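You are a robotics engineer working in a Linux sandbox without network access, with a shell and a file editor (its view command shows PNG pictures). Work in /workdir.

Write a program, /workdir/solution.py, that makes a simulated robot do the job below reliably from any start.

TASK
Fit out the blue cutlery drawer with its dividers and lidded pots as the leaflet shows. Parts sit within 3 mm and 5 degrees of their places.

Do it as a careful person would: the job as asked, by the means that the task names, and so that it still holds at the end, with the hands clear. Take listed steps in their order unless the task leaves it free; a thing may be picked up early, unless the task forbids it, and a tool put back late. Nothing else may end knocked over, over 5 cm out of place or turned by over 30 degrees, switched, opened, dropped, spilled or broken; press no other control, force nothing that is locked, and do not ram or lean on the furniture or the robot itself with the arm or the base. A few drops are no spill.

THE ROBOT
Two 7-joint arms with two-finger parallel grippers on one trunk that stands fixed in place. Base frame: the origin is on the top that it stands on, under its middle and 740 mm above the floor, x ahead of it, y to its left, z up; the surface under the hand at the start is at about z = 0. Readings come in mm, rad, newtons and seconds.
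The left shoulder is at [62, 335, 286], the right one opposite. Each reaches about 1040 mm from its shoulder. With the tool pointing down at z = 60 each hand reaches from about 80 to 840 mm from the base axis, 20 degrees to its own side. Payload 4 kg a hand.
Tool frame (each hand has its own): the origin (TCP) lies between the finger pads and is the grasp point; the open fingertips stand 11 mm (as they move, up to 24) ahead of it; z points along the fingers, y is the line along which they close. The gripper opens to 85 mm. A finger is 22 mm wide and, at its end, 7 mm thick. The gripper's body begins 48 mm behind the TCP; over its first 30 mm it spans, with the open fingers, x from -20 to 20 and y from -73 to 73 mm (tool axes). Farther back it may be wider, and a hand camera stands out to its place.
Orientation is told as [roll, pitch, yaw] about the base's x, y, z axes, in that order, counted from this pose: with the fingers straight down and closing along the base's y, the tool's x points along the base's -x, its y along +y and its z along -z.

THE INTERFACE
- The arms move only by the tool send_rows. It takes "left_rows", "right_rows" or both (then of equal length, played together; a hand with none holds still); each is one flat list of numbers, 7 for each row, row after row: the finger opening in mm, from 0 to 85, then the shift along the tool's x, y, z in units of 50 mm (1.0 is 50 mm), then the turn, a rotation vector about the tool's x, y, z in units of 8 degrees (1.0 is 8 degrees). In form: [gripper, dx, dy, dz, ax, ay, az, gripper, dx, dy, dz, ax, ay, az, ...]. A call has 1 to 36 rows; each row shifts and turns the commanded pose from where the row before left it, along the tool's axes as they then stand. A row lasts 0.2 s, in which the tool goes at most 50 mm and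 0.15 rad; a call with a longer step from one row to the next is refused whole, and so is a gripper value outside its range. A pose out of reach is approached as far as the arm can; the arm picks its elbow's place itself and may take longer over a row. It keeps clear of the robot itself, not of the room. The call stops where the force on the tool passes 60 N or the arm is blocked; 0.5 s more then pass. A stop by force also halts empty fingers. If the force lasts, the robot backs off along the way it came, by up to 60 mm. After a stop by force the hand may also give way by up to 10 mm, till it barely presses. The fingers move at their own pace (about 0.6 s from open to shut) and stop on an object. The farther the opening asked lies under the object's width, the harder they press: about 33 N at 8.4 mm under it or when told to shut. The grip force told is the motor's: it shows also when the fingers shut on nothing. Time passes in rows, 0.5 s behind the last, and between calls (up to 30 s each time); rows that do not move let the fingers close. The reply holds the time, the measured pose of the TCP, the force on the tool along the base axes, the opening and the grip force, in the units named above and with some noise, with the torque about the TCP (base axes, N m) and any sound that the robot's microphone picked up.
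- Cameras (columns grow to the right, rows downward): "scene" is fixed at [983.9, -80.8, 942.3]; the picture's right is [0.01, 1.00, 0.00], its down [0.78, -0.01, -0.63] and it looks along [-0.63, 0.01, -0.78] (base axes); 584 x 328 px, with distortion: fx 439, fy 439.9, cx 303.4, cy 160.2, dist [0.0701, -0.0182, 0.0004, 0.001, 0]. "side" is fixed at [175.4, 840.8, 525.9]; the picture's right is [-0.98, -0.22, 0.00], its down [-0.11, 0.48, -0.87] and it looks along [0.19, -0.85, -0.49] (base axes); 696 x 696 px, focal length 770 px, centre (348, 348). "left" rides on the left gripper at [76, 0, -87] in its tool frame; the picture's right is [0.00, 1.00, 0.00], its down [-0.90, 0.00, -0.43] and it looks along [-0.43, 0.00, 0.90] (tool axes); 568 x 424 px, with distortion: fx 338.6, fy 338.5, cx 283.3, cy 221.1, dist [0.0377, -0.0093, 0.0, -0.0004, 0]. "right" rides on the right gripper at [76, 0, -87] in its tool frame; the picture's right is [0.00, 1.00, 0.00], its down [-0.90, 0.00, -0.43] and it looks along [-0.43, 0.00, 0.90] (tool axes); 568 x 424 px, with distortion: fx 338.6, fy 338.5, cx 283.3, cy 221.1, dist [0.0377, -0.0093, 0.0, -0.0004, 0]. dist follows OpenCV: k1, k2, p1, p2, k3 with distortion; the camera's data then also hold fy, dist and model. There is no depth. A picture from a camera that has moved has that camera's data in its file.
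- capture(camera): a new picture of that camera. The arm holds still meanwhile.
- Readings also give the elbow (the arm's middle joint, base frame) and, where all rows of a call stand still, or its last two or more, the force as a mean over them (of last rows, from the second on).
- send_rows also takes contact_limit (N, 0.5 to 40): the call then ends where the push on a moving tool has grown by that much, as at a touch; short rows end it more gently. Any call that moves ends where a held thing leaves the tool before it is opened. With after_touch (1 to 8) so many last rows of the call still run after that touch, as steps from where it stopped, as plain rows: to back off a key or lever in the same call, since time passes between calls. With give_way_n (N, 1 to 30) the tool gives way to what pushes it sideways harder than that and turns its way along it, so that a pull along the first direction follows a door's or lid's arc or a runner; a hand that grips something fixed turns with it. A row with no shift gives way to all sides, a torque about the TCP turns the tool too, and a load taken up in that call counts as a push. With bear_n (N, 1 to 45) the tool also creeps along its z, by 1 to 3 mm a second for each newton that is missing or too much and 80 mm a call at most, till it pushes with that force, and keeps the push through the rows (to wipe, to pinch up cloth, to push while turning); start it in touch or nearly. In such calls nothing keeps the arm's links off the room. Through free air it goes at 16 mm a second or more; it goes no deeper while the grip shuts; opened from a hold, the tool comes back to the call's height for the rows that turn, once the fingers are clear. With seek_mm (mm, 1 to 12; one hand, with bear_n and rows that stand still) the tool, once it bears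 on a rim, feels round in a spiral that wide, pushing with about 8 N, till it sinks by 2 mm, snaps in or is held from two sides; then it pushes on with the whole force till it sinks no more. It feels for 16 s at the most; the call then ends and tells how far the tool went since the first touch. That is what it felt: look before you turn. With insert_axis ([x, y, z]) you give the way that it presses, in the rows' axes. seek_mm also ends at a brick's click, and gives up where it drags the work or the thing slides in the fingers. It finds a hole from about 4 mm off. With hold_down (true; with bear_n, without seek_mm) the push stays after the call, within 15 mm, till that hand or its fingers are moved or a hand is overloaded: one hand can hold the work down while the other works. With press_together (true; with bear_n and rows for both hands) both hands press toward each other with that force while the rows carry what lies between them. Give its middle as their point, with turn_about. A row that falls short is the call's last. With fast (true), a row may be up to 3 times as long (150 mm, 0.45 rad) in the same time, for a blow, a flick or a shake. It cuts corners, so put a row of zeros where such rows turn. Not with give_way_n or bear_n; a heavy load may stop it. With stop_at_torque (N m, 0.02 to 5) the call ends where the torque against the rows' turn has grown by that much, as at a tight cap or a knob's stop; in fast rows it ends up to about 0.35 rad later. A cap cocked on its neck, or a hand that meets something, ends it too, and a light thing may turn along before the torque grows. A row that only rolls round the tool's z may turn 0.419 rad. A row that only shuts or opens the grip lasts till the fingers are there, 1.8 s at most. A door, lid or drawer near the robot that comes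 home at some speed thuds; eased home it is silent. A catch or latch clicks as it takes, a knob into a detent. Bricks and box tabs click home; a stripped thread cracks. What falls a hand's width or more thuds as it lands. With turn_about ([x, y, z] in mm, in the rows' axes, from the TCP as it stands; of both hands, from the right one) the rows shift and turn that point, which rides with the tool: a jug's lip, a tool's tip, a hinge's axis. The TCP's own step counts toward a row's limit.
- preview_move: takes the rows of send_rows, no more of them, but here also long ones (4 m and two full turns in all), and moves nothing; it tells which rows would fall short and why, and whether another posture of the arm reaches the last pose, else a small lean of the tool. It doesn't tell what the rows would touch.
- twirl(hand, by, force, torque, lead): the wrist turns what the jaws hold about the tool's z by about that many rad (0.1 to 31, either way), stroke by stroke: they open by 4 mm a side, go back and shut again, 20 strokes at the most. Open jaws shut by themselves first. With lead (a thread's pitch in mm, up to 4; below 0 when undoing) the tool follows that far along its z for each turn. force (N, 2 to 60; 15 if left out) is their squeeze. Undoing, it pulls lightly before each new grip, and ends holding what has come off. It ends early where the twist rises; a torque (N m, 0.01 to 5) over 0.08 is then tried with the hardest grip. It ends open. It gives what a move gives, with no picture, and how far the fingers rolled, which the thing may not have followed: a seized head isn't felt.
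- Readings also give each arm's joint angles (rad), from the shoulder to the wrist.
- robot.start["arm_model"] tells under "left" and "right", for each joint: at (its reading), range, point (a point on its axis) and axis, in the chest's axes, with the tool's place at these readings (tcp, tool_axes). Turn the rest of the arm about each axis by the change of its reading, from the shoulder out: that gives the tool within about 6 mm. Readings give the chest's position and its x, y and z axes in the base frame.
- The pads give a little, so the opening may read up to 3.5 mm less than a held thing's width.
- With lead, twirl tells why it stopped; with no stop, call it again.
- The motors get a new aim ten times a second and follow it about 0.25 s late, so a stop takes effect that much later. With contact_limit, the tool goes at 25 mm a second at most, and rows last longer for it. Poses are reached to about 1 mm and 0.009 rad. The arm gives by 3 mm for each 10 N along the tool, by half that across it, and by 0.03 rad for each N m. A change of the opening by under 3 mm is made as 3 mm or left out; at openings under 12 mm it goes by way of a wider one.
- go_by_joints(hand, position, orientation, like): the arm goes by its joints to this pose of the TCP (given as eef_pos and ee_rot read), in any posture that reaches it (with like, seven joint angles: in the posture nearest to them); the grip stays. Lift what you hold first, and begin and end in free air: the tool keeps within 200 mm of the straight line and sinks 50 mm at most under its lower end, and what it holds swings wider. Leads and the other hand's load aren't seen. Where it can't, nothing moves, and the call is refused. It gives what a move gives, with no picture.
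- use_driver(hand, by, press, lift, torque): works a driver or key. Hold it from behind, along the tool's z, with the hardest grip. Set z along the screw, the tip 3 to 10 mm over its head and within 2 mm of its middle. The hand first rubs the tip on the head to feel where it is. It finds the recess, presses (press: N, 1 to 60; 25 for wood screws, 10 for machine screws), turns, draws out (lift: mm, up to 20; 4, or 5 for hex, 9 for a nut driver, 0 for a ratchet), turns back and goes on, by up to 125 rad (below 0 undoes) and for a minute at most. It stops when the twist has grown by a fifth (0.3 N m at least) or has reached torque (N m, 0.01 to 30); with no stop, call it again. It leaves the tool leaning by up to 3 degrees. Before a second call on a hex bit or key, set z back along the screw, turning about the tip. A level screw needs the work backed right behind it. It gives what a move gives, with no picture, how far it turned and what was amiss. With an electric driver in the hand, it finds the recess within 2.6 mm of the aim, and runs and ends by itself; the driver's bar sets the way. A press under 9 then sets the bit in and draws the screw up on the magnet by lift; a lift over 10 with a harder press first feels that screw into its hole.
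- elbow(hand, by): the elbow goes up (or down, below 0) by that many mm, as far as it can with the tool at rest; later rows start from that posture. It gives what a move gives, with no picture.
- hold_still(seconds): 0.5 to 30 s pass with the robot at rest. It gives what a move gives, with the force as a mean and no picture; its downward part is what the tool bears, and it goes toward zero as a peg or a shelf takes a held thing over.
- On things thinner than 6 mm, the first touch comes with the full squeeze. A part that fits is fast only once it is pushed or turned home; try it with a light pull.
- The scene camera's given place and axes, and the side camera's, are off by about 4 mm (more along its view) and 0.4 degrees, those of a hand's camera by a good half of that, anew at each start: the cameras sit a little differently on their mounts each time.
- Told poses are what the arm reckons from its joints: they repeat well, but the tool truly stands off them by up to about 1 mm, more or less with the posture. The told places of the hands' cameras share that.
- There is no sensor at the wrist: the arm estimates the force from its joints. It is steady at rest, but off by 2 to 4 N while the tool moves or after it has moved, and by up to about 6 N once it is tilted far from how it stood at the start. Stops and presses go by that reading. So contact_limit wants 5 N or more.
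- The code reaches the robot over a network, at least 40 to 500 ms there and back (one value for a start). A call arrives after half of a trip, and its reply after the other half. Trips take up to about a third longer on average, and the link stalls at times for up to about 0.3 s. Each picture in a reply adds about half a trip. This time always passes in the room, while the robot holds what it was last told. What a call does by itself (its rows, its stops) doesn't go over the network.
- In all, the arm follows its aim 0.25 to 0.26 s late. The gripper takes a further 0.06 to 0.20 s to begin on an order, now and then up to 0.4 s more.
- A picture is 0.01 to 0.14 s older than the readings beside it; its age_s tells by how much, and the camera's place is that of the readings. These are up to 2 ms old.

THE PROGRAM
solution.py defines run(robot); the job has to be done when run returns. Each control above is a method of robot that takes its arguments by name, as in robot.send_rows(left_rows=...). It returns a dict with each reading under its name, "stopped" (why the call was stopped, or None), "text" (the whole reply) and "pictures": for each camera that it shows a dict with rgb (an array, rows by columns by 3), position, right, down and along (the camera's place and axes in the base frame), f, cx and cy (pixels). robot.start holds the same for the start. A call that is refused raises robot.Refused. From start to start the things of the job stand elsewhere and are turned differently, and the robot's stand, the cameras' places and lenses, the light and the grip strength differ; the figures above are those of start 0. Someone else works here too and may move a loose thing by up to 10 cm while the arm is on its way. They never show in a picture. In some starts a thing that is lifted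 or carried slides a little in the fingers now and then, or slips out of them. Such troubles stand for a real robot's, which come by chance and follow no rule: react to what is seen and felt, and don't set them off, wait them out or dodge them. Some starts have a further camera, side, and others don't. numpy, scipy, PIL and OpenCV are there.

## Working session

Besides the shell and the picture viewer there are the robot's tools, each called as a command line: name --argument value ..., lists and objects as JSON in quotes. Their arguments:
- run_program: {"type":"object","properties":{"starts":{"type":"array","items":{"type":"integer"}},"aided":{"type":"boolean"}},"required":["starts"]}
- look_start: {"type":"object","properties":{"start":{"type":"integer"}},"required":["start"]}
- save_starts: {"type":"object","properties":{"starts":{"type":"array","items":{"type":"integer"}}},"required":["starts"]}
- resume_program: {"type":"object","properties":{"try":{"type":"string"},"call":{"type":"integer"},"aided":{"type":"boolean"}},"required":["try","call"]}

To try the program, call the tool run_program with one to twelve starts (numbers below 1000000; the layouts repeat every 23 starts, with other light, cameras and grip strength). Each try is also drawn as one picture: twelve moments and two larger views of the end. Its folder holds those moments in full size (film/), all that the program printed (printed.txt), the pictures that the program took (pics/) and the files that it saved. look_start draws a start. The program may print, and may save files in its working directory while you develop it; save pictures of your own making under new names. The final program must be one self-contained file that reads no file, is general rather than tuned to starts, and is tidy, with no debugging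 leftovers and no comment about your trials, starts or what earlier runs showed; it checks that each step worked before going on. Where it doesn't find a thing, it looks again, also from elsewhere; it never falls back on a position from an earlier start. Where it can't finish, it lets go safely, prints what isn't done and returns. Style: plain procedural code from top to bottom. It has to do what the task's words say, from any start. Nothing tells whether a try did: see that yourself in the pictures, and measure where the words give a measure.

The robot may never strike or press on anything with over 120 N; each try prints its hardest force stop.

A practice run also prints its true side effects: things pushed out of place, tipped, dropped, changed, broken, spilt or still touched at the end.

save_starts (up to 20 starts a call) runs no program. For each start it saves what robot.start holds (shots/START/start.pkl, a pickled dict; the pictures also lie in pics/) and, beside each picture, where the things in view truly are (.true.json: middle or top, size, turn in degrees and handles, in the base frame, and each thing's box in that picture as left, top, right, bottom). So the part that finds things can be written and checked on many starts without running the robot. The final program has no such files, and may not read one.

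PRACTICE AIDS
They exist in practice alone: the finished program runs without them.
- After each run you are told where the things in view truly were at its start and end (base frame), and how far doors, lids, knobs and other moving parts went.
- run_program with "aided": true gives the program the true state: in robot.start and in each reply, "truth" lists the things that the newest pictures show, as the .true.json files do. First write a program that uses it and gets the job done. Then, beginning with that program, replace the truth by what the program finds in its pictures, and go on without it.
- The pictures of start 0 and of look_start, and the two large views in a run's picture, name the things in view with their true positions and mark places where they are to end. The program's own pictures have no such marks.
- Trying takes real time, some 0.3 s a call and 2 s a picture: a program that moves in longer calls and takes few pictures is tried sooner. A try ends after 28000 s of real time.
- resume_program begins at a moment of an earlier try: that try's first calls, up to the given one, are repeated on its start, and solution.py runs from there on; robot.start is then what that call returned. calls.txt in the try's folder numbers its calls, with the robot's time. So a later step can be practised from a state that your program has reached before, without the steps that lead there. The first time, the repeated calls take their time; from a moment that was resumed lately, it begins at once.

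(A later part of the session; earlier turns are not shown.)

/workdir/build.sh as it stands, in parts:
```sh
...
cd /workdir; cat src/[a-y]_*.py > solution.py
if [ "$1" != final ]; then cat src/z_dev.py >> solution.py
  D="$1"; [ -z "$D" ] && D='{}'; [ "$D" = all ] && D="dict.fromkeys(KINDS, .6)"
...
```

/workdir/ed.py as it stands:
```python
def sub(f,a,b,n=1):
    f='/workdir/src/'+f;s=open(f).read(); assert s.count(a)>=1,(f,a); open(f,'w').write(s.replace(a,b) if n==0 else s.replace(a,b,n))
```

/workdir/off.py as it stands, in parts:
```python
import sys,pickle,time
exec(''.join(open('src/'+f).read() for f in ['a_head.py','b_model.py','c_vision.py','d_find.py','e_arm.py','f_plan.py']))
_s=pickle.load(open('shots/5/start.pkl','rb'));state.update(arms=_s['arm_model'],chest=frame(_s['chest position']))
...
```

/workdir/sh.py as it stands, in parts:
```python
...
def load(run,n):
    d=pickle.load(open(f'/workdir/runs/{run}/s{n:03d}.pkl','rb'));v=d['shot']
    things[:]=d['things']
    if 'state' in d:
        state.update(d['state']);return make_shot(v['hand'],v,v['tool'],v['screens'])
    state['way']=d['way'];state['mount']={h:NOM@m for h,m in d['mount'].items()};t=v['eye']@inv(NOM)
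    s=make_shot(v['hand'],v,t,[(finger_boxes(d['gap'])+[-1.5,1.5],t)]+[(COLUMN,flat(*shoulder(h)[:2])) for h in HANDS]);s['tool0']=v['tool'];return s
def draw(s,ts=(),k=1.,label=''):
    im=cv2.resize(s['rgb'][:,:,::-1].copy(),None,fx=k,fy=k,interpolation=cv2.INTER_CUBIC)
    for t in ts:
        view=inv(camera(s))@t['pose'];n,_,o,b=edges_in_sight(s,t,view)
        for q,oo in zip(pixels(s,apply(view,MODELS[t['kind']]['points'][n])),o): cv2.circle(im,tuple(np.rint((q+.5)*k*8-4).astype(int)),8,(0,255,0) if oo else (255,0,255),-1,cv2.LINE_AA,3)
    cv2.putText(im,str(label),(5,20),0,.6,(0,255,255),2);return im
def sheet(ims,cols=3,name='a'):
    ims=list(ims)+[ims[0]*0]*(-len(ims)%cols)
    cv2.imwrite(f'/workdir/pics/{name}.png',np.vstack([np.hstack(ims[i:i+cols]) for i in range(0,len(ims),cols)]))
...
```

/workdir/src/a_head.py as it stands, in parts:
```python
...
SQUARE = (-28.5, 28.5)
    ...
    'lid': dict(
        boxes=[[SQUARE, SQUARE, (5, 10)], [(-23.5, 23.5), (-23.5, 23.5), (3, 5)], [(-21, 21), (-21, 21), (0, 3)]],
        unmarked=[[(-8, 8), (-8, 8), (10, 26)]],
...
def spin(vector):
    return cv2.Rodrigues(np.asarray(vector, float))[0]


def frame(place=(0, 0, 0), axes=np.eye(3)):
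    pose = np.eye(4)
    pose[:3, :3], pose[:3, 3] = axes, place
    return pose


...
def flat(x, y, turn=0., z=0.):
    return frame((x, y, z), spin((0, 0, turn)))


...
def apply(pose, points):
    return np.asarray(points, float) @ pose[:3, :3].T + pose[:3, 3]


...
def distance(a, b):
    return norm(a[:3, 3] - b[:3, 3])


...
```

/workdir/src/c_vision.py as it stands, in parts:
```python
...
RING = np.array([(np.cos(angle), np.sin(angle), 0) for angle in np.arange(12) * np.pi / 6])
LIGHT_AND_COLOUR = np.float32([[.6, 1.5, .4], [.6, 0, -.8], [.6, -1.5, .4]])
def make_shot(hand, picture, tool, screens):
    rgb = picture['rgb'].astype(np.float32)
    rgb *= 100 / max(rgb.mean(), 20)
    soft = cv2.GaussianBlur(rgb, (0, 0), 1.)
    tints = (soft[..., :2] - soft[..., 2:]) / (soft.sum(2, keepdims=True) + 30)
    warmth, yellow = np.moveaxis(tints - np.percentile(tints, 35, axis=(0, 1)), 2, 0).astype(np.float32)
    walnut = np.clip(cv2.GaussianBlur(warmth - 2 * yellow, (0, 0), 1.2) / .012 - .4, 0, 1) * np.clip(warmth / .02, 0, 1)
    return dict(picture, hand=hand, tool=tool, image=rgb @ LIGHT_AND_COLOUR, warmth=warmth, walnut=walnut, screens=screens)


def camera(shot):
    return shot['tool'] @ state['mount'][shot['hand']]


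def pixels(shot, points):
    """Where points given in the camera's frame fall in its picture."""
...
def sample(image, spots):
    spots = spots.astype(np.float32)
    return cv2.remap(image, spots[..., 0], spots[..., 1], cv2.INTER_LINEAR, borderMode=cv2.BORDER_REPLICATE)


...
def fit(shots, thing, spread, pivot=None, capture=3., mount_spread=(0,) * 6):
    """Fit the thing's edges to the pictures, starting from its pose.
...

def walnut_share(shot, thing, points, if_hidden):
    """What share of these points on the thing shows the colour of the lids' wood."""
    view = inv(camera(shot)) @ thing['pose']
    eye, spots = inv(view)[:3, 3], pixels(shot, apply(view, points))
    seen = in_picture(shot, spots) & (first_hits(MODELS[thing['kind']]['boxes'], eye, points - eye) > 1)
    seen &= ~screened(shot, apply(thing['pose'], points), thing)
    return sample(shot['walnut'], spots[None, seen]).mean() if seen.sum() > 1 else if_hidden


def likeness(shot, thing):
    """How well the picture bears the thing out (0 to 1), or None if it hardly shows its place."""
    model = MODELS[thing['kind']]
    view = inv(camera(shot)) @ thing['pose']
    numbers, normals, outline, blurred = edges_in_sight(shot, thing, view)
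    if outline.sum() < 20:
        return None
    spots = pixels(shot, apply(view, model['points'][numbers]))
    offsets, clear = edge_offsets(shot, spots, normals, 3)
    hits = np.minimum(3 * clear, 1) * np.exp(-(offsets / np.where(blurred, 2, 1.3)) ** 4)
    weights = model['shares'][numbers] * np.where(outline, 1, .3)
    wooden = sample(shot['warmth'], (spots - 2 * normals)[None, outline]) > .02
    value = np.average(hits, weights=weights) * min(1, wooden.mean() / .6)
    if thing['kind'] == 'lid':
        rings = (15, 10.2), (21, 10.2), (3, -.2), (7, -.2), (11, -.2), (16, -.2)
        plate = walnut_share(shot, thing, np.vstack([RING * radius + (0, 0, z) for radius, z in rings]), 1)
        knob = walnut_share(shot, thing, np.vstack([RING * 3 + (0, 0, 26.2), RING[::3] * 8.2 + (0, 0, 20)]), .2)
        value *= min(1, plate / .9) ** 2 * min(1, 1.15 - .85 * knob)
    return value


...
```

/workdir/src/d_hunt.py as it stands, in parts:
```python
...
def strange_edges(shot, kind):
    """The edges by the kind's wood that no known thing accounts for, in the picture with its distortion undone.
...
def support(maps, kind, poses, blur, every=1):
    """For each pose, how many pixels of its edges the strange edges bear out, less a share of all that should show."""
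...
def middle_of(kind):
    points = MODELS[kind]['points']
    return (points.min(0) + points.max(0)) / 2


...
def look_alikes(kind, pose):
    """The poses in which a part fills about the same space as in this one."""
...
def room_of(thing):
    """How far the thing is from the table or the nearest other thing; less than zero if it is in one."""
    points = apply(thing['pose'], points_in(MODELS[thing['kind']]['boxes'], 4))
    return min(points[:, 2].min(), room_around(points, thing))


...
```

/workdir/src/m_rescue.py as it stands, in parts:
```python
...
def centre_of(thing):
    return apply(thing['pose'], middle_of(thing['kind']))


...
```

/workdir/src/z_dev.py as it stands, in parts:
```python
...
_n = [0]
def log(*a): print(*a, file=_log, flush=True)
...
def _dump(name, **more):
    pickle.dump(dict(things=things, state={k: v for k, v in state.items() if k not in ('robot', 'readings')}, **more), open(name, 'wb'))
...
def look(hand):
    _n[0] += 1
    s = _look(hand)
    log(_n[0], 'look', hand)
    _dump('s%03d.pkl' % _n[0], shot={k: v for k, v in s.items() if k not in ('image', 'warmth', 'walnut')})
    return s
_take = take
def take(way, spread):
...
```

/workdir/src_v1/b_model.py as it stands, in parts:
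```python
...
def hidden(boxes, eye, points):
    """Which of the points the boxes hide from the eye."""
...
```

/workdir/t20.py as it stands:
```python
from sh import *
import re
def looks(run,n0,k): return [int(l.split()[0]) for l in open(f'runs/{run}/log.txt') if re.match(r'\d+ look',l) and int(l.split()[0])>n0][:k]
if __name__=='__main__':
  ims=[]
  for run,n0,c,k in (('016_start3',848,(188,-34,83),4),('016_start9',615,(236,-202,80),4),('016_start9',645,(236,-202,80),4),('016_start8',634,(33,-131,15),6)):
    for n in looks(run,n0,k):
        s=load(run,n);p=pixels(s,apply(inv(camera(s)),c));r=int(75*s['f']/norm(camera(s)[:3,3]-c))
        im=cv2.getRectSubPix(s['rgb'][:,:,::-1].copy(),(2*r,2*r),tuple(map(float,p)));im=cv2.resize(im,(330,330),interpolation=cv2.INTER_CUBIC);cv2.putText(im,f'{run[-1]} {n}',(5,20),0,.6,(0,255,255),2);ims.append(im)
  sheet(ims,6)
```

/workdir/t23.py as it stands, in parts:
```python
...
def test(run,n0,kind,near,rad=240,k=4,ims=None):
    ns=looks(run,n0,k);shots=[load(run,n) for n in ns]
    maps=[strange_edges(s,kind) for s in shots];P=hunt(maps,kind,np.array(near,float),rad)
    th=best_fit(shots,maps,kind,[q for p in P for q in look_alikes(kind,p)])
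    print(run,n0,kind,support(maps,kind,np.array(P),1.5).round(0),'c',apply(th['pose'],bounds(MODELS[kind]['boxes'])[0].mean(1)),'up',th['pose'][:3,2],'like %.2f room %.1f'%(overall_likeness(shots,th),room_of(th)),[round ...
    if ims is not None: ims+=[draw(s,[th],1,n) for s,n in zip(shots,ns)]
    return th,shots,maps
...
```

```bash
cd /workdir; cat t23.py; cat t19.py; cat t9.py; cat ev.sh; cat sh.py; ls runs; W=260 ./ev.sh runs/017_start9 | tail -50
```

```text
from sh import *
from t20 import looks
def test(run,n0,kind,near,rad=240,k=4,ims=None):
    ns=looks(run,n0,k);shots=[load(run,n) for n in ns]
    maps=[strange_edges(s,kind) for s in shots];P=hunt(maps,kind,np.array(near,float),rad)
    th=best_fit(shots,maps,kind,[q for p in P for q in look_alikes(kind,p)])
    print(run,n0,kind,support(maps,kind,np.array(P),1.5).round(0),'c',apply(th['pose'],bounds(MODELS[kind]['boxes'])[0].mean(1)),'up',th['pose'][:3,2],'like %.2f room %.1f'%(overall_likeness(shots,th),room_of(th)),[round(likeness(s,th) or -1,2) for s in shots],flush=True)
    if ims is not None: ims+=[draw(s,[th],1,n) for s,n in zip(shots,ns)]
    return th,shots,maps
if __name__=='__main__':
    test('016_start3',848,'lid',(199,-46,25));test('016_start9',615,'lid',(236,-203,25));test('016_start9',645,'lid',(236,-203,80),70);test('016_start8',634,'lid',(156,-120,25));test('016_start8',654,'lid',(34,-131,25));test('016_start9',512,'lid',(227,-575,25))
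from sh import *
def show(r): return r and [w and (w['hand'], w['grip'][:3, 3], w['grip'][:3, 2], w['grip'][:3, 1], 'w %.0f o %.0f c %.1f tw %.1f' % (w['width'], w['opening'], w['cost'],w.get('twist',0))) for w in r[:2]], r and r[2] is not None and six(r[2]), r and six(r[3])
at(sys.argv[1],'at'+sys.argv[2]);th=[t for t in loose_parts() if not stands(t)][0]
print(th['kind'],six(inv(things[0]['pose'])@th['pose']@frame(middle_of(th['kind']))))
t0=time.time();print(show(plan_rescue(th,place_for(undone()[0]))),time.time()-t0)
from sh import *
from lay import layout
N={'beech pot':'pot','walnut lid':'lid'}
def world(st):
    L=layout(st);c=[t for t in L if 'drawer' in t['name']][0]['centre']
    things[:]=[dict(kind='drawer',pose=flat(c[0]-25.5,c[1]),home=True)]
    for t in L:
        k=N.get(t['name'],t['name'])
        if k in KINDS:
            things.append(dict(kind=k,pose=flat(*t['centre'][:2],np.radians(t['yaw'])),home=False))
            if 'divider' in k: things.append(dict(kind='short stand' if 'short' in k else 'long stand',pose=things[-1]['pose'],home=False))
    state['mount']={h:NOM for h in HANDS}
steps=[dict(kind=kind,place=flat(x,y,np.radians(turn),height),rim=rim) for kind,places,height,rim in STEPS for x,y,turn in places]
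if __name__=='__main__':
  for st in range(23):
    world(st);out=[];t0=time.time()
    print(st,[ (t['kind'][:2],t['pose'][:2,3].tolist()) for t in things if 0],end='')
    for s in steps:
        parts=[t for t in loose_parts() if t['kind']==s['kind']]
        if not parts: out.append('?');continue
        w=choose_way(parts,things[0]['pose']@s['place'])
        if not w: out.append('NONE');w=dict(thing=parts[0],goal=things[0]['pose']@s['place'])
        else: out.append('%s%s%.0f/%.0f/%.0f'%(s['kind'][:2],w['hand'][0].upper(),np.degrees(np.arctan2(w['grip'][:2,2]@[1,1]*0+norm(w['grip'][:2,2]),-w['grip'][2,2])),w['cost'],clearance(w['thing']['pose']@w['grip'],w,w['thing'])))
        w['thing'].update(pose=w['goal'],home=s)
    print(' '.join(out),'%.1fs'%(time.time()-t0))
#!/bin/bash
for d in "$@"; do echo "=== $d"; grep -E "INJ|====|!!!!|TRUE|## far|## close|## final|## press|## sought|END|Error|## drag" $d/log.txt | grep -v "send " | sed "s/array//g; s/'size': \[[^]]*\], //; s/'name': //; s/  */ /g" | cut -c1-${W:-250}; done
import sys,pickle,time,glob
exec(''.join(open(f).read() for f in sorted(glob.glob('/workdir/src/[a-y]_*.py'))))
def note(*a): pass
_s=pickle.load(open('/workdir/shots/5/start.pkl','rb'));state.update(arms=_s['arm_model'],chest=frame(_s['chest position']),failed=[],lost=[],ways=[])
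np.set_printoptions(precision=2,suppress=True,linewidth=200,legacy='1.25')
def six(p): return '[%.2f %.2f %.2f | %.1f %.1f %.1f]' % (*p[:3, 3], *(1e3 * turn_between(np.eye(4), p)))
NOM=frame((76,0,-87),np.array([[0,1,0],[-.9,0,-.436],[-.436,0,.9]]).T);NOM[:3,:3]=Rotation.from_matrix(NOM[:3,:3]).as_matrix()
def load(run,n):
    d=pickle.load(open(f'/workdir/runs/{run}/s{n:03d}.pkl','rb'));v=d['shot']
    things[:]=d['things']
    if 'state' in d:
        state.update(d['state']);return make_shot(v['hand'],v,v['tool'],v['screens'])
    state['way']=d['way'];state['mount']={h:NOM@m for h,m in d['mount'].items()};t=v['eye']@inv(NOM)
    s=make_shot(v['hand'],v,t,[(finger_boxes(d['gap'])+[-1.5,1.5],t)]+[(COLUMN,flat(*shoulder(h)[:2])) for h in HANDS]);s['tool0']=v['tool'];return s
def draw(s,ts=(),k=1.,label=''):
    im=cv2.resize(s['rgb'][:,:,::-1].copy(),None,fx=k,fy=k,interpolation=cv2.INTER_CUBIC)
    for t in ts:
        view=inv(camera(s))@t['pose'];n,_,o,b=edges_in_sight(s,t,view)
        for q,oo in zip(pixels(s,apply(view,MODELS[t['kind']]['points'][n])),o): cv2.circle(im,tuple(np.rint((q+.5)*k*8-4).astype(int)),8,(0,255,0) if oo else (255,0,255),-1,cv2.LINE_AA,3)
    cv2.putText(im,str(label),(5,20),0,.6,(0,255,255),2);return im
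def sheet(ims,cols=3,name='a'):
    ims=list(ims)+[ims[0]*0]*(-len(ims)%cols)
    cv2.imwrite(f'/workdir/pics/{name}.png',np.vstack([np.hstack(ims[i:i+cols]) for i in range(0,len(ims),cols)]))
def at(run,name):
    d=pickle.load(open(f'/workdir/runs/{run}/{name}.pkl','rb'));things[:]=d['things'];state.update(d['state']);return d
if __name__=='__main__':
    run=sys.argv[1];ov='-o' in sys.argv
    sheet([draw(load(run,int(n)),things if ov else (),1,n) for n in sys.argv[2:] if n[0]!='-'])
003_start1
004_start1
005_start1
006_start1
007_start1
008_start1
009_start0
009_start2
009_start3
009_start5
010_start10
010_start11
010_start13
010_start14
010_start21
010_start22
010_start23
010_start28
010_start3
010_start4
010_start6
010_start8
011_start1
011_start4
012_start1
013_start0
013_start1
013_start10
013_start11
013_start12
013_start2
013_start3
013_start5
013_start6
013_start7
013_start8
013_start9
014_start1
014_start3
014_start5
014_start7
015_start3
015_start5
015_start7
015_start8
016_start3
016_start8
016_start9
017_start9
=== runs/017_start9
==== take lid [227.32 -577.46 -0.07 | 0.0 -0.3 331.8] right tool [ 227.31 -577.46 36.69] z [ 0. 0. -1.] width 16 call 495
!!!! TROUBLE the lid could not be lifted call 510
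==== locate lid [ 226. -577.1 25. ] call 512
 ## far 0.94 [228.53 -579.52 -0.64 | -81.4 10.0 1973.0]
 ## close 0.93 room -1.7 [228.08 -579.03 -0.41 | -58.2 32.7 1969.1]
 ## TRUE {'walnut lid', 'centre': [228.0, -579.0, 13.0], 'yaw': 23.0, 'tilt': 0, 'foot_top_z': [0.0, 26.0]} mine [ 228.08 -579.03 13. ] x [-0.39 0.92 0. ] up [0. 0. 1.]
==== take lid [228.08 -579.03 0.00 | 0.0 0.0 1969.6] right tool [ 228.08 -579.03 36.76] z [ 0. 0. -1.] width 16 call 550
#### INJECTED DROP lid [ 234.5 -178.1 132.2]
!!!! TROUBLE the hand was stopped on its way call 573
==== locate lid [ 233.4 -178.6 25. ] call 575
 ## far 0.90 [232.55 -177.34 73.28 | 30.5 -21.1 -3126.0]
 ## close 0.96 room 0.2 [232.38 -177.80 72.74 | 27.9 -12.5 -3128.7]
 ## TRUE {'walnut lid', 'centre': [233.0, -178.0, 86.0], 'yaw': 91.0, 'tilt': 0, 'foot_top_z': [73.0, 99.0]} mine [ 232.15 -177.7 85.74] x [-1. -0.01 -0.02] up [-0.02 0.01 1. ]
==== plan 2.3s lid call 609 [('left', ([ 0. , -0. , 36.26]), ([ 0., 0., -1.]), ([1., 0., 0.]), 'w 16 o 36 c 7.7'), None] False [340.28 125.16 0.00 | -0.0 -0.0 -1571.9]
==== take lid [232.38 -177.80 72.74 | 27.9 -12.5 -3128.7] left tool [ 231.73 -177.52 109. ] z [ 0.02 -0.01 -1. ] width 16 call 609
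==== take lid [341.51 124.39 -0.08 | 0.0 -0.2 -1571.4] right tool [341.51 124.4 36.69] z [ 0. -0. -1.] width 16 call 637
#### INJECTED DROP lid [257.1 -80.7 133.8]
!!!! TROUBLE the hand was stopped on its way call 656
==== locate lid [256.9 -80.9 25. ] call 658
 ## far 0.70 [227.07 -62.12 36.93 | 1500.4 -633.1 1925.5]
 ## close 0.53 room 1.0 [228.59 -57.81 34.69 | 471.6 1157.1 -690.8]
 ## far 0.68 [225.21 -58.69 44.26 | 1326.2 520.9 665.8]
 ## close 0.32 room 0.8 [233.10 -55.90 36.36 | 1229.2 536.7 670.0]
 ## far 0.68 [220.11 -50.66 35.18 | 568.6 1637.8 -598.7]
 ## close 0.49 room 0.3 [233.85 -62.91 45.54 | -1564.4 -629.0 602.7]
 ## far 0.88 [235.84 -169.85 45.28 | 1689.7 -6.7 10.4]
 ## close 0.66 room -7.0 [241.95 -240.04 19.21 | 626.6 -732.0 1450.8]
 ## TRUE {'walnut lid', 'centre': [229.0, -57.0, 36.0], 'yaw': -45.0, 'tilt': 105, 'foot_top_z': [5.0, 67.0]} mine [ 241.12 -249.98 27.55] x [-0.02 0.64 0.76] up [-0.06 -0.76 0.64]
==== plan 4.4s lid call 800 None None None
END 2 undone
```

```bash
cd /workdir; cat t20.py | head -20; grep -n "look" runs/017_start9/log.txt | awk -F: '{print $2}' | awk '$1>656 && $1<730' | tr '\n' ';'
```

```text
from sh import *
import re
def looks(run,n0,k): return [int(l.split()[0]) for l in open(f'runs/{run}/log.txt') if re.match(r'\d+ look',l) and int(l.split()[0])>n0][:k]
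if __name__=='__main__':
  ims=[]
  for run,n0,c,k in (('016_start3',848,(188,-34,83),4),('016_start9',615,(236,-202,80),4),('016_start9',645,(236,-202,80),4),('016_start8',634,(33,-131,15),6)):
    for n in looks(run,n0,k):
        s=load(run,n);p=pixels(s,apply(inv(camera(s)),c));r=int(75*s['f']/norm(camera(s)[:3,3]-c))
        im=cv2.getRectSubPix(s['rgb'][:,:,::-1].copy(),(2*r,2*r),tuple(map(float,p)));im=cv2.resize(im,(330,330),interpolation=cv2.INTER_CUBIC);cv2.putText(im,f'{run[-1]} {n}',(5,20),0,.6,(0,255,255),2);ims.append(im)
  sheet(ims,6)
663 look left;666 look left;669 look left;672 look left;677 look left;682 look left;687 look left;692 look left;698 look right;701 look right;704 look right;707 look right;713 look left;718 look left;723 look left;728 look left;
```

```bash
cd /workdir; cat > t24.py <<'E'
from sh import *
from t20 import looks
run='017_start9';ims=[];c=np.array((229,-57,36.))
ns=looks(run,658,8);shots=[load(run,n) for n in ns]
th=dict(kind='lid',pose=frame((228.59,-57.81,34.69),spin(np.array([471.6,1157.1,-690.8])/1e3)),home=False)
th['pose']=th['pose']@inv(frame(middle_of('lid')))@frame(middle_of('lid'))
print(centre_of(th),th['pose'][:3,2])
for n,s in zip(ns,shots):
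    p=pixels(s,apply(inv(camera(s)),c));r=int(75*s['f']/norm(camera(s)[:3,3]-c))
    k=400/(2*r);im=draw(s,[th],k);im=cv2.getRectSubPix(im,(400,400),tuple(map(float,p*k)));cv2.putText(im,f'{n} {likeness(s,th) or -1:.2f}',(5,20),0,.6,(0,255,255),2);ims.append(im)
sheet(ims,4)
E
python t24.py
```

```text
[231.92 -61.13  36.41] [ 0.67 -0.66  0.34]
```

View /workdir/pics/a.png

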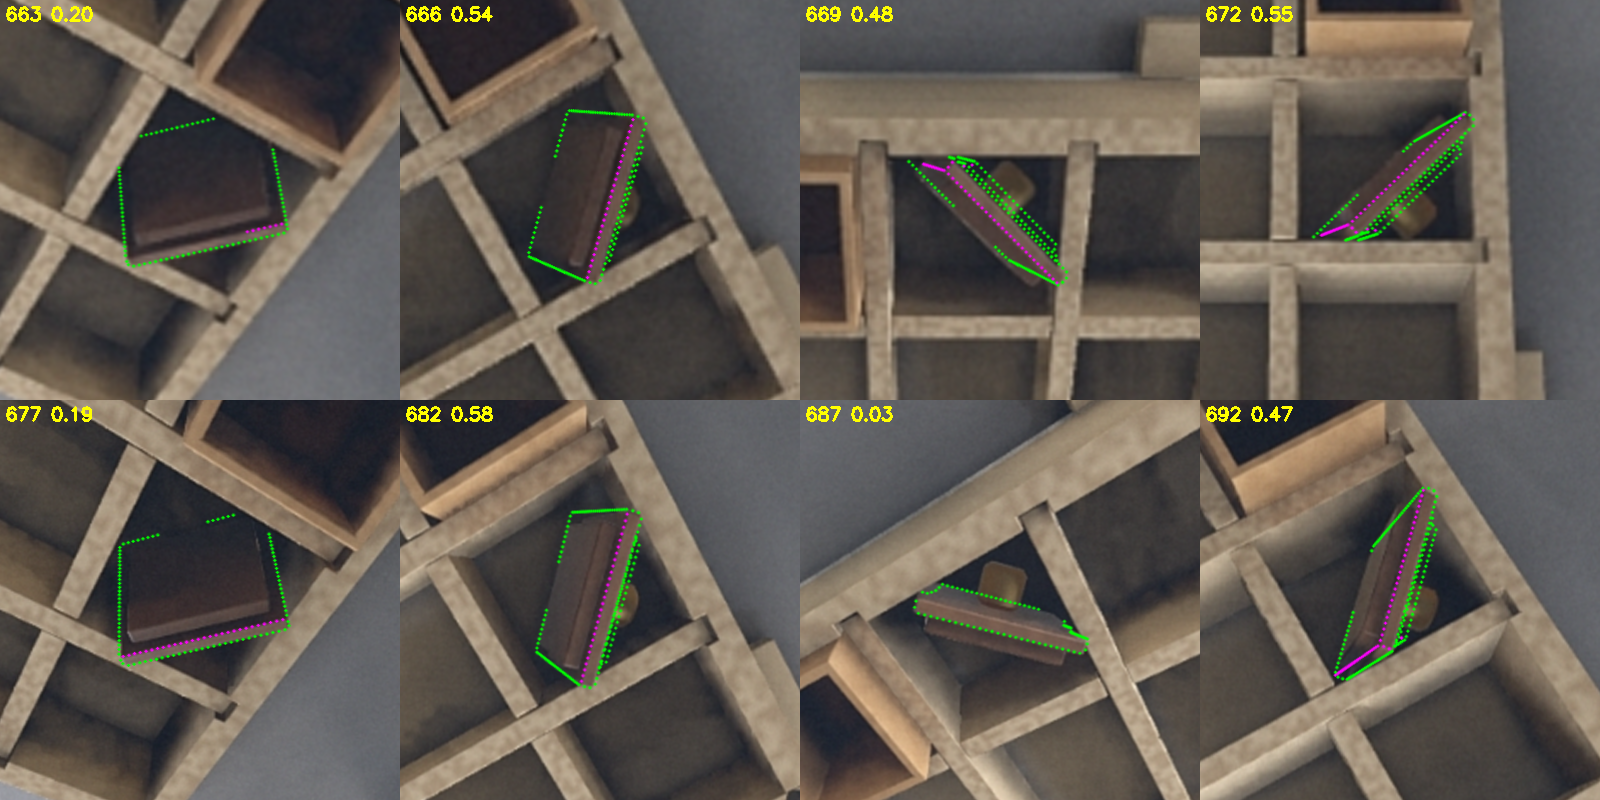

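```bash
cd /workdir; cat > t24.py <<'E'
from sh import *
from t20 import looks
run='017_start9';ims=[];c=np.array((229,-57,36.))
ns=looks(run,658,8);shots=[load(run,n) for n in ns]
P=frame((228.59,-57.81,34.69),spin(np.array([471.6,1157.1,-690.8])/1e3))
maps=[strange_edges(s,'lid') for s in shots[4:]]
R=[]
for p in look_alikes('lid',P):
    th=dict(kind='lid',pose=p,home=False)
    th['pose']=fit(shots, th, (3, 3, 3, .06, .06, .06), p @ frame(middle_of('lid')))[0]
    print(apply(th['pose'],(0,0,13)),th['pose'][:3,2],[round(likeness(s,th) or -1,2) for s in shots],support(maps,'lid',th['pose'][None],2),room_of(th));R.append(th)
th=R[3]
for n,s in zip(ns,shots):
    p=pixels(s,apply(inv(camera(s)),c));r=int(60*s['f']/norm(camera(s)[:3,3]-c))
    k=400/(2*r);im=draw(s,[th],k);im=cv2.getRectSubPix(im,(400,400),tuple(map(float,p*k)));cv2.putText(im,f'{n} {likeness(s,th) or -1:.2f}',(5,20),0,.6,(0,255,255),2);ims.append(im)
for n,s in zip(ns[4:],shots[4:]):
    p=pixels(s,apply(inv(camera(s)),c));r=int(60*s['f']/norm(camera(s)[:3,3]-c))
    im=cv2.resize(cv2.getRectSubPix(np.uint8(s['walnut']*255),(2*r,2*r),tuple(map(float,p))),(400,400));ims.append(np.dstack([im]*3))
sheet(ims,4)
E
python t24.py
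```

```text
[237.22 -66.44  39.15] [ 0.67 -0.66  0.34] [0.2, 0.53, 0.48, 0.55, 0.19, 0.59, 0.03, 0.47] [73.79] 1.00697405458925
[233.53 -62.81  37.46] [ 0.67 -0.67  0.32] [0.18, 0.2, 0.37, 0.53, 0.24, 0.33, 0.0, 0.3] [-95.88] -1.8035785636959005
[239.19 -67.99  40.01] [ 0.68 -0.69  0.25] [0.17, 0.55, 0.6, 0.71, 0.15, 0.43, 0.28, 0.14] [51.81] 2.1608370904165604
[229.26 -57.27  35.32] [-0.68  0.68 -0.28] [0.03, 0.61, 0.67, 0.77, 0.02, 0.52, 0.13, 0.01] [46.19] 0.43623903684911625
[227.4  -56.25  36.1 ] [-0.64  0.65 -0.41] [0.06, 0.51, 0.48, 0.38, 0.07, 0.42, 0.52, 0.17] [-52.72] -1.5431760249568356
[232.14 -61.78  36.83] [-0.68  0.67 -0.3 ] [0.01, 0.36, 0.0, 0.01, 0.0, 0.08, 0.52, 0.0] [-37.84] 1.2560520043544585
```

View /workdir/pics/a.png

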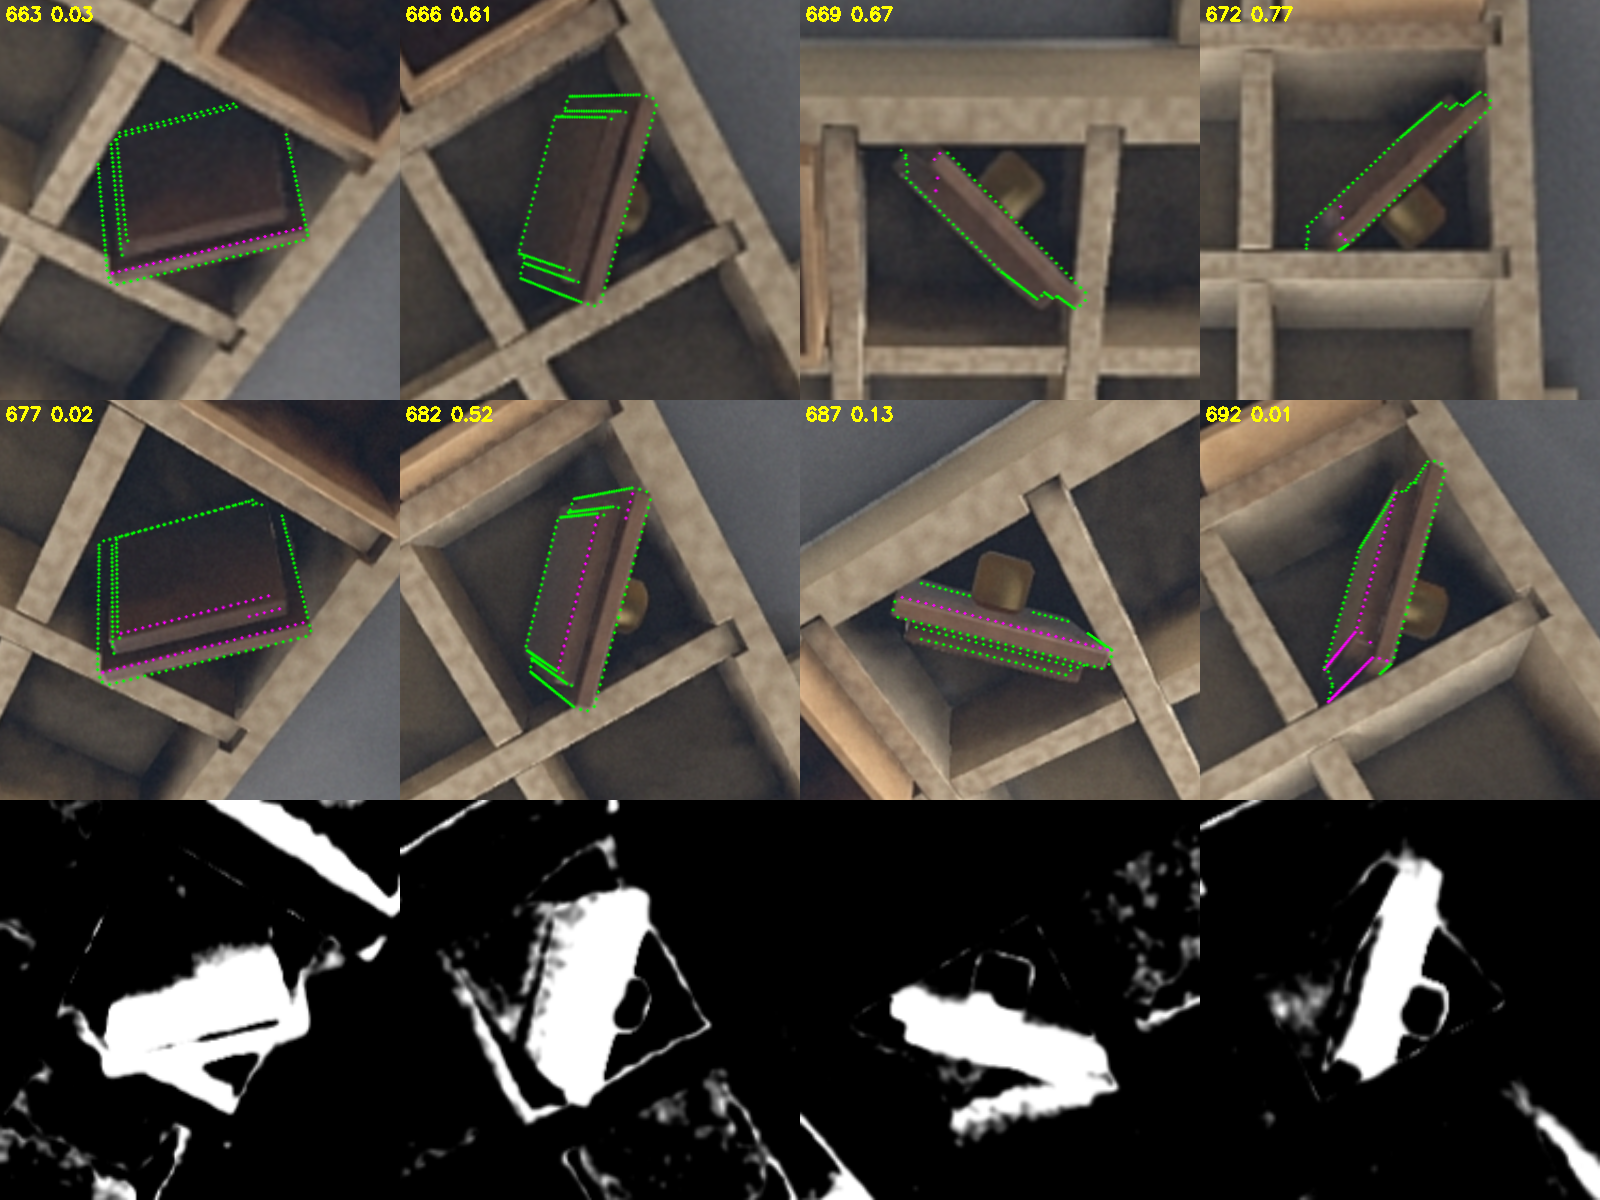

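```bash
cd /workdir; cat > t25.py <<'E'
from sh import *
from t20 import looks
run='017_start9';ims=[];c=np.array((229,-57,40.))
ns=looks(run,658,40);ns=[n for n in ns if n in (677,682,687,692,713,718,723,728)]
for n in ns:
    s=load(run,n)
    p=pixels(s,apply(inv(camera(s)),c));r=int(45*s['f']/norm(camera(s)[:3,3]-c))
    im=cv2.getRectSubPix(s['rgb'][:,:,::-1].copy(),(2*r,2*r),tuple(map(float,p)));im=cv2.resize(np.uint8(np.clip((im/255.)**.7*330,0,255)),(400,400),interpolation=cv2.INTER_CUBIC);cv2.putText(im,f'{n}',(5,20),0,.6,(0,255,255),2);ims.append(im)
sheet(ims,4)
# colours
import os
for run in sorted(os.listdir('runs')):
    if not run.startswith(('013','015','016')): continue
    L=open(f'runs/{run}/log.txt').read().split('\n')
    for i,l in enumerate(L):
        if l.startswith('==== take lid'):
            n=looks(run,int(l.split()[-1]),1)
            if not n: continue
            s=load(run,n[0]);rgb=s['rgb'].astype(np.float32);rgb*=100/max(rgb.mean(),20);soft=cv2.GaussianBlur(rgb,(0,0),1.)
            t=(soft[..., :2] - soft[..., 2:]) / (soft.sum(2, keepdims=True) + 30);t=np.float32(t-np.percentile(t,35,axis=(0,1)))
            lids=[x for x in things if x['kind']=='lid' and not x['home']]
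            lid=min(lids,key=lambda x:distance(x['pose'],s['tool']))
            out=[]
            for P in (RING*3+(0,0,26),RING*8+(0,0,18),RING*20+(0,0,10)):
                v=sample(t,pixels(s,apply(inv(camera(s))@lid['pose'],P))[None])[0];out.append((np.median(v,0)*100).round(1))
            print(run,n,*out);break
s=load('017_start9',687);rgb=s['rgb'].astype(np.float32);rgb*=100/max(rgb.mean(),20)
E
python t25.py
```

```text
013_start0 [342] [14.2  9. ] [13.9  7.5] [11.1  3.5]
013_start1 [343] [12.7  8.1] [12.6  6.2] [10.4  3.1]
013_start12 [338] [13.9  8.8] [14.1  8.2] [10.9  3.7]
013_start3 [341] [12.6  7.8] [12.8  7. ] [6.8 1.2]
013_start5 [341] [13.8  8.7] [12.6  5.9] [11.6  3.9]
016_start3 [828] [12.   7.7] [12.6  7. ] [7.3 1.2]
016_start8 [576] [14.6  9.6] [13.6  6.5] [11.3  3.8]
016_start9 [499] [15.5 10.4] [13.8  7.5] [10.8  3.7]
```

View /workdir/pics/a.png

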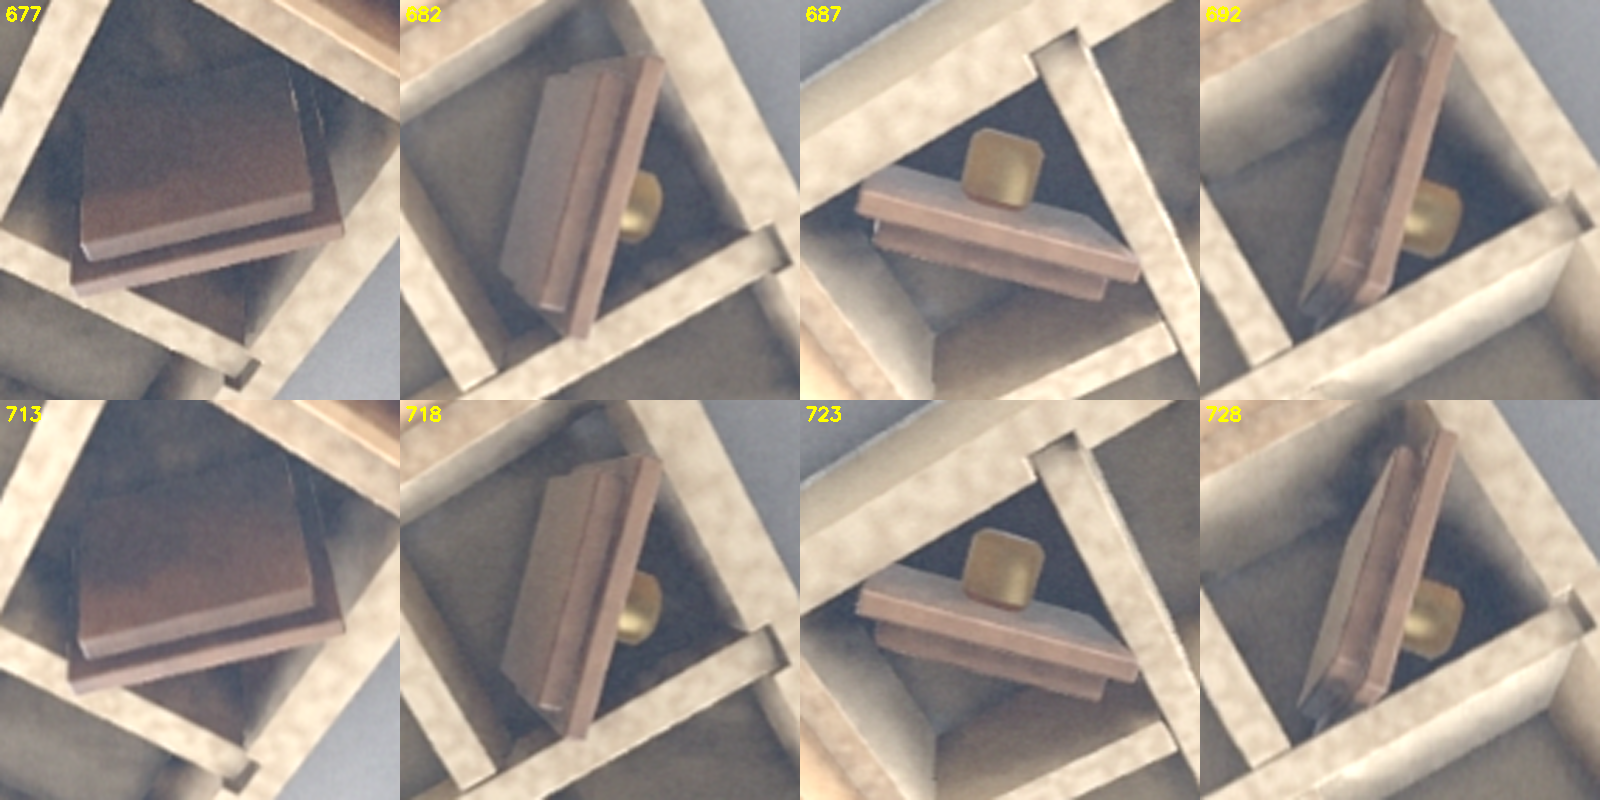

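```bash
cd /workdir; cp -r src src_v2; cat > /tmp/e.py <<'E'
from ed import sub
sub('a_head.py',"[[SQUARE, SQUARE, (5, 10)], [(-23.5, 23.5), (-23.5, 23.5), (3, 5)], [(-21, 21), (-21, 21), (0, 3)]]","[[SQUARE, SQUARE, (5, 10)], [(-23.5, 23.5), (-23.5, 23.5), (0, 5)]]")
sub('c_vision.py',"""    return dict(picture, hand=hand, tool=tool, image=rgb @ LIGHT_AND_COLOUR, warmth=warmth, walnut=walnut, screens=screens)""",
"""    brass = np.clip(np.minimum(warmth - .07, 2 * yellow - .075) / .02, 0, 1)
    return dict(picture, hand=hand, tool=tool, screens=screens,
                image=rgb @ LIGHT_AND_COLOUR, warmth=warmth, walnut=walnut, brass=brass)""")
sub('c_vision.py','''def walnut_share(shot, thing, points, if_hidden):
    """What share of these points on the thing shows the colour of the lids' wood."""''','''def colour_share(shot, thing, points, colour):
    """What share of these points on the thing shows a colour; all, if they are hidden."""''')
sub('c_vision.py',"""    return sample(shot['walnut'], spots[None, seen]).mean() if seen.sum() > 1 else if_hidden""","""    return sample(shot[colour], spots[None, seen]).mean() if seen.sum() > 1 else 1.""")
sub('c_vision.py',"""        plate = walnut_share(shot, thing, np.vstack([RING * radius + (0, 0, z) for radius, z in rings]), 1)
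        knob = walnut_share(shot, thing, np.vstack([RING * 3 + (0, 0, 26.2), RING[::3] * 8.2 + (0, 0, 20)]), .2)
        value *= min(1, plate / .9) ** 2 * min(1, 1.15 - .85 * knob)
""","""        rim = np.vstack([apply(flat(0, 0, k * np.pi / 2), [(28.7, y, 7.5) for y in range(-24, 25, 8)]) for k in range(4)])
        plate = np.vstack([RING * radius + (0, 0, z) for radius, z in rings] + [rim])
        knob = np.vstack([RING * 3 + (0, 0, 26.2), RING[::3] * 8.2 + (0, 0, 21), RING[::3] * 8.2 + (0, 0, 17)])
        value *= min(1, colour_share(shot, thing, plate, 'walnut') / .8) * min(1, .3 + 1.2 * colour_share(shot, thing, knob, 'brass'))
""")
sub('z_dev.py',"""    _dump('s%03d.pkl' % _n[0], shot={k: v for k, v in s.items() if k not in ('image', 'warmth', 'walnut')})
    return s
look = look2""","""    _dump('s%03d.pkl' % _n[0], shot={k: v for k, v in s.items() if k not in ('image', 'warmth', 'walnut', 'brass')})
    return s
look = look2""")
E
cat ed.py; PYTHONPATH=. python /tmp/e.py; python t24.py; cat >> t23.py <<'E'
    for n in (658,672,692,707): test('017_start9',n,'lid',(229,-57,25),240 if n in(658,692) else 70)
    for n in (512,575): test('017_start9',n,'lid',(229,-577 if n==512 else -178,25))
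E
time python t23.py; grep -A3 "far 0.88" runs/017_start9/log.txt | cut -c1-100;  grep -B12 "far 0.88" runs/017_start9/log.txt | grep look
```

```text
def sub(f,a,b,n=1):
    f='/workdir/src/'+f;s=open(f).read(); assert s.count(a)>=1,(f,a); open(f,'w').write(s.replace(a,b) if n==0 else s.replace(a,b,n))
[237.21 -66.4   39.11] [ 0.67 -0.66  0.34] [0.11, 0.17, 0.15, 0.15, 0.1, 0.14, 0.1, 0.14] [56.05] 0.6006767018332937
[233.57 -62.79  37.44] [ 0.67 -0.67  0.32] [0.06, 0.13, 0.1, 0.15, 0.07, 0.11, 0.02, 0.1] [-76.95] -1.8101756052550613
[238.93 -67.96  39.06] [ 0.68 -0.68  0.26] [0.15, 0.14, 0.17, 0.22, 0.12, 0.1, 0.08, 0.13] [54.98] 1.2353392350877606
[228.96 -57.27  35.46] [-0.68  0.68 -0.27] [0.23, 0.78, 0.82, 0.9, 0.2, 0.73, 0.25, 0.24] [88.46] 0.6511034861559821
[227.81 -55.84  34.05] [-0.66  0.66 -0.37] [0.16, 0.64, 0.35, 0.47, 0.14, 0.55, 0.3, 0.33] [-23.15] -1.964673909864871
[232.44 -61.59  37.  ] [-0.67  0.67 -0.3 ] [0.13, 0.31, 0.08, 0.11, 0.06, 0.12, 0.49, 0.04] [-29.28] 1.6846686100189743
016_start3 848 lid [160.] c [187.31 -33.32  83.57] up [-0.14  0.    0.99] like 0.88 room -0.5 [0.96, 0.76, 0.72, 0.81]
016_start9 615 lid [161.] c [ 235.34 -201.43   79.89] up [-0.03  0.    1.  ] like 0.94 room -0.9 [0.95, 0.83, 0.79, 0.93]
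016_start9 645 lid [132.  87.] c [ 235.96 -201.99   80.72] up [ 0.03 -0.01  1.  ] like 0.81 room -0.4 [0.83, 0.78, 0.73, 0.78]
016_start8 634 lid [279.] c [  32.56 -130.69   12.87] up [-0.49  0.32 -0.81] like 0.86 room -2.4 [0.86, 0.86, 0.82, 0.75]
016_start8 654 lid [251.] c [  32.64 -131.04   15.17] up [-0.49  0.33 -0.81] like 0.86 room -0.1 [0.78, 0.68, 0.75, 0.95]
016_start9 512 lid [199.] c [ 229.02 -577.1    12.48] up [-0.01  0.01  1.  ] like 0.92 room -1.1 [0.93, 0.91, 0.84, 0.84]
017_start9 658 lid [113. 118.] c [229.45 -57.4   31.08] up [-0.67  0.7  -0.25] like 0.63 room -4.0 [0.15, 0.66, 0.54, 0.59]
017_start9 672 lid [58. 47. 34. 24.] c [228.6  -57.62  35.26] up [-0.68  0.68 -0.27] like 0.48 room 0.3 [0.22, 0.71, 0.25, 0.22]
017_start9 692 lid [99. 85. 77.] c [229.04 -56.46  35.73] up [-0.68  0.68 -0.28] like 0.80 room -0.0 [0.87, 0.69, 0.74, 0.55]
017_start9 707 lid [52. 34. 32. 28.] c [228.64 -57.51  35.07] up [-0.68  0.68 -0.27] like 0.50 room 0.1 [0.29, 0.7, 0.25, 0.26]
017_start9 512 lid [205.] c [ 228.52 -580.37   12.91] up [-0.02  0.    1.  ] like 0.92 room -0.8 [0.98, 0.86, 0.81, 0.6]
017_start9 575 lid [157. 123. 125.] c [ 232.31 -177.18   86.28] up [-0.02  0.01  1.  ] like 0.90 room 0.6 [0.87, 0.9, 0.87, 0.9]
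  ## far 0.88 [235.84 -169.85 45.28 | 1689.7 -6.7 10.4]
780 1419.2 l send 1  [310.1, 549.8, 330.0] [0.0, -0.002, -2.442] F [-0.1, -0.7, 1.6] 85.1  
781 1427.5 r go_b 0  [310.1, -549.5, 330.4] [0.0, 0.006, 2.44] F [-1.0, 0.5, -0.2] 85.1  
782 1432.8 l go_b 0  [234.4, -169.8, 220.0] [-0.002, -0.175, 2.093] F [0.4, -0.5, 1.2] 85.1  
770 look right
773 look right
776 look right
779 look right
real	0m44.307s
user	1m0.198s
sys	0m1.075s
```

```bash
cd /workdir; cat > t26.py <<'E'
from t23 import *
ims=[]
test('017_start9',768,'lid',(200,-300,25),ims=ims)
test('017_start9',780,'lid',(236,-170,45),70,ims=ims)
test('017_start9',780,'lid',(236,-240,45),70,ims=ims)
sheet([cv2.resize(i,None,fx=.7,fy=.7) for i in ims],4)
E
python t26.py; cat t16.py | head -30; cat sv.py | head -40
```

```text
017_start9 768 lid [68. 69. 54.] c [ 236.09 -168.77   45.09] up [0.01 1.   0.09] like 0.69 room -4.5 [0.55, 0.79, 0.21, 0.59]
017_start9 780 lid [22. 17. 18. 22. 19. 10.] c [ 231.91 -239.65   16.69] up [-0.03  0.8  -0.6 ] like 0.73 room -7.0 [-1, 0.69, 0.78, 0.64]
017_start9 780 lid [25. 24. 23. 19. 15. -1.] c [ 238.26 -240.57   17.37] up [ 0.    0.78 -0.63] like 0.65 room -7.0 [-1, 0.68, 0.63, -1]
from sh import *
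CASES=[('013_start0',(391,394),'lid',(374,-152)),('013_start6',(197,200),'long divider',(358,354)),('013_start9',(198,201),'long divider',(360,252)),('013_start10',(97,100),'cross divider',(298,-24)),('013_start11',(228,231),'short divider',(346,-368)),('013_start2',(296,299),'pot',(472,-465))]
ims=[];out=[]
for run,ns,kind,near in CASES:
    load(run,79);st=[dict(kind='short stand' if 'short' in t['kind'] else 'long stand',pose=t['pose'],home=False) for t in things if 'divider' in t['kind']]
    shots=[load(run,n) for n in ns];c=[t for t in things if t['kind']==kind and not t['home']];lost=min(c,key=lambda t:norm(t['pose'][:2,3]-near))
    things[:]=[t for t in things if t is not lost]+st
    t0=time.time();maps=[strange_edges(s,kind) for s in shots];t1=time.time()
    P=hunt(maps,kind,np.array([*near,25.]),250);t2=time.time()
    m=0;th=best_fit(shots,maps,kind,[q for p in P for q in look_alikes(kind,p)]);t3=time.time()
    print(run,kind,'%.1f %.1f %.1fs'%(t1-t0,t2-t1,t3-t2),support(maps,kind,np.array(P),1.5).round(0),six(th['pose']@frame(middle_of(kind))),'up',th['pose'][:3,2],'merit %.1f like %.2f sunk %.1f'%(m,overall_likeness(shots,th),room_of(th)),flush=True)
    things.append(th);out.append((run,list(things)))
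    for s,mp in zip(shots,maps):
        im=draw(s,[th],1,run);im[mp['distances'].min(0)==0]=(0,0,255);ims.append(im)
pickle.dump(out,open('cases.pkl','wb'))
sheet(ims,4)
import pickle,cv2,numpy as np,sys
rows=[]
for st in sys.argv[1:]:
    d=pickle.load(open(f'runs/010_start{st}/survey.pkl','rb'))
    rows.append(np.hstack([cv2.resize(d[k][0]['rgb'][:,:,::-1].copy(),None,fx=.85,fy=.85,interpolation=cv2.INTER_AREA) for k in ['r0','r1','r2','r3']]))
cv2.imwrite('pics/a.png',np.vstack(rows))
```

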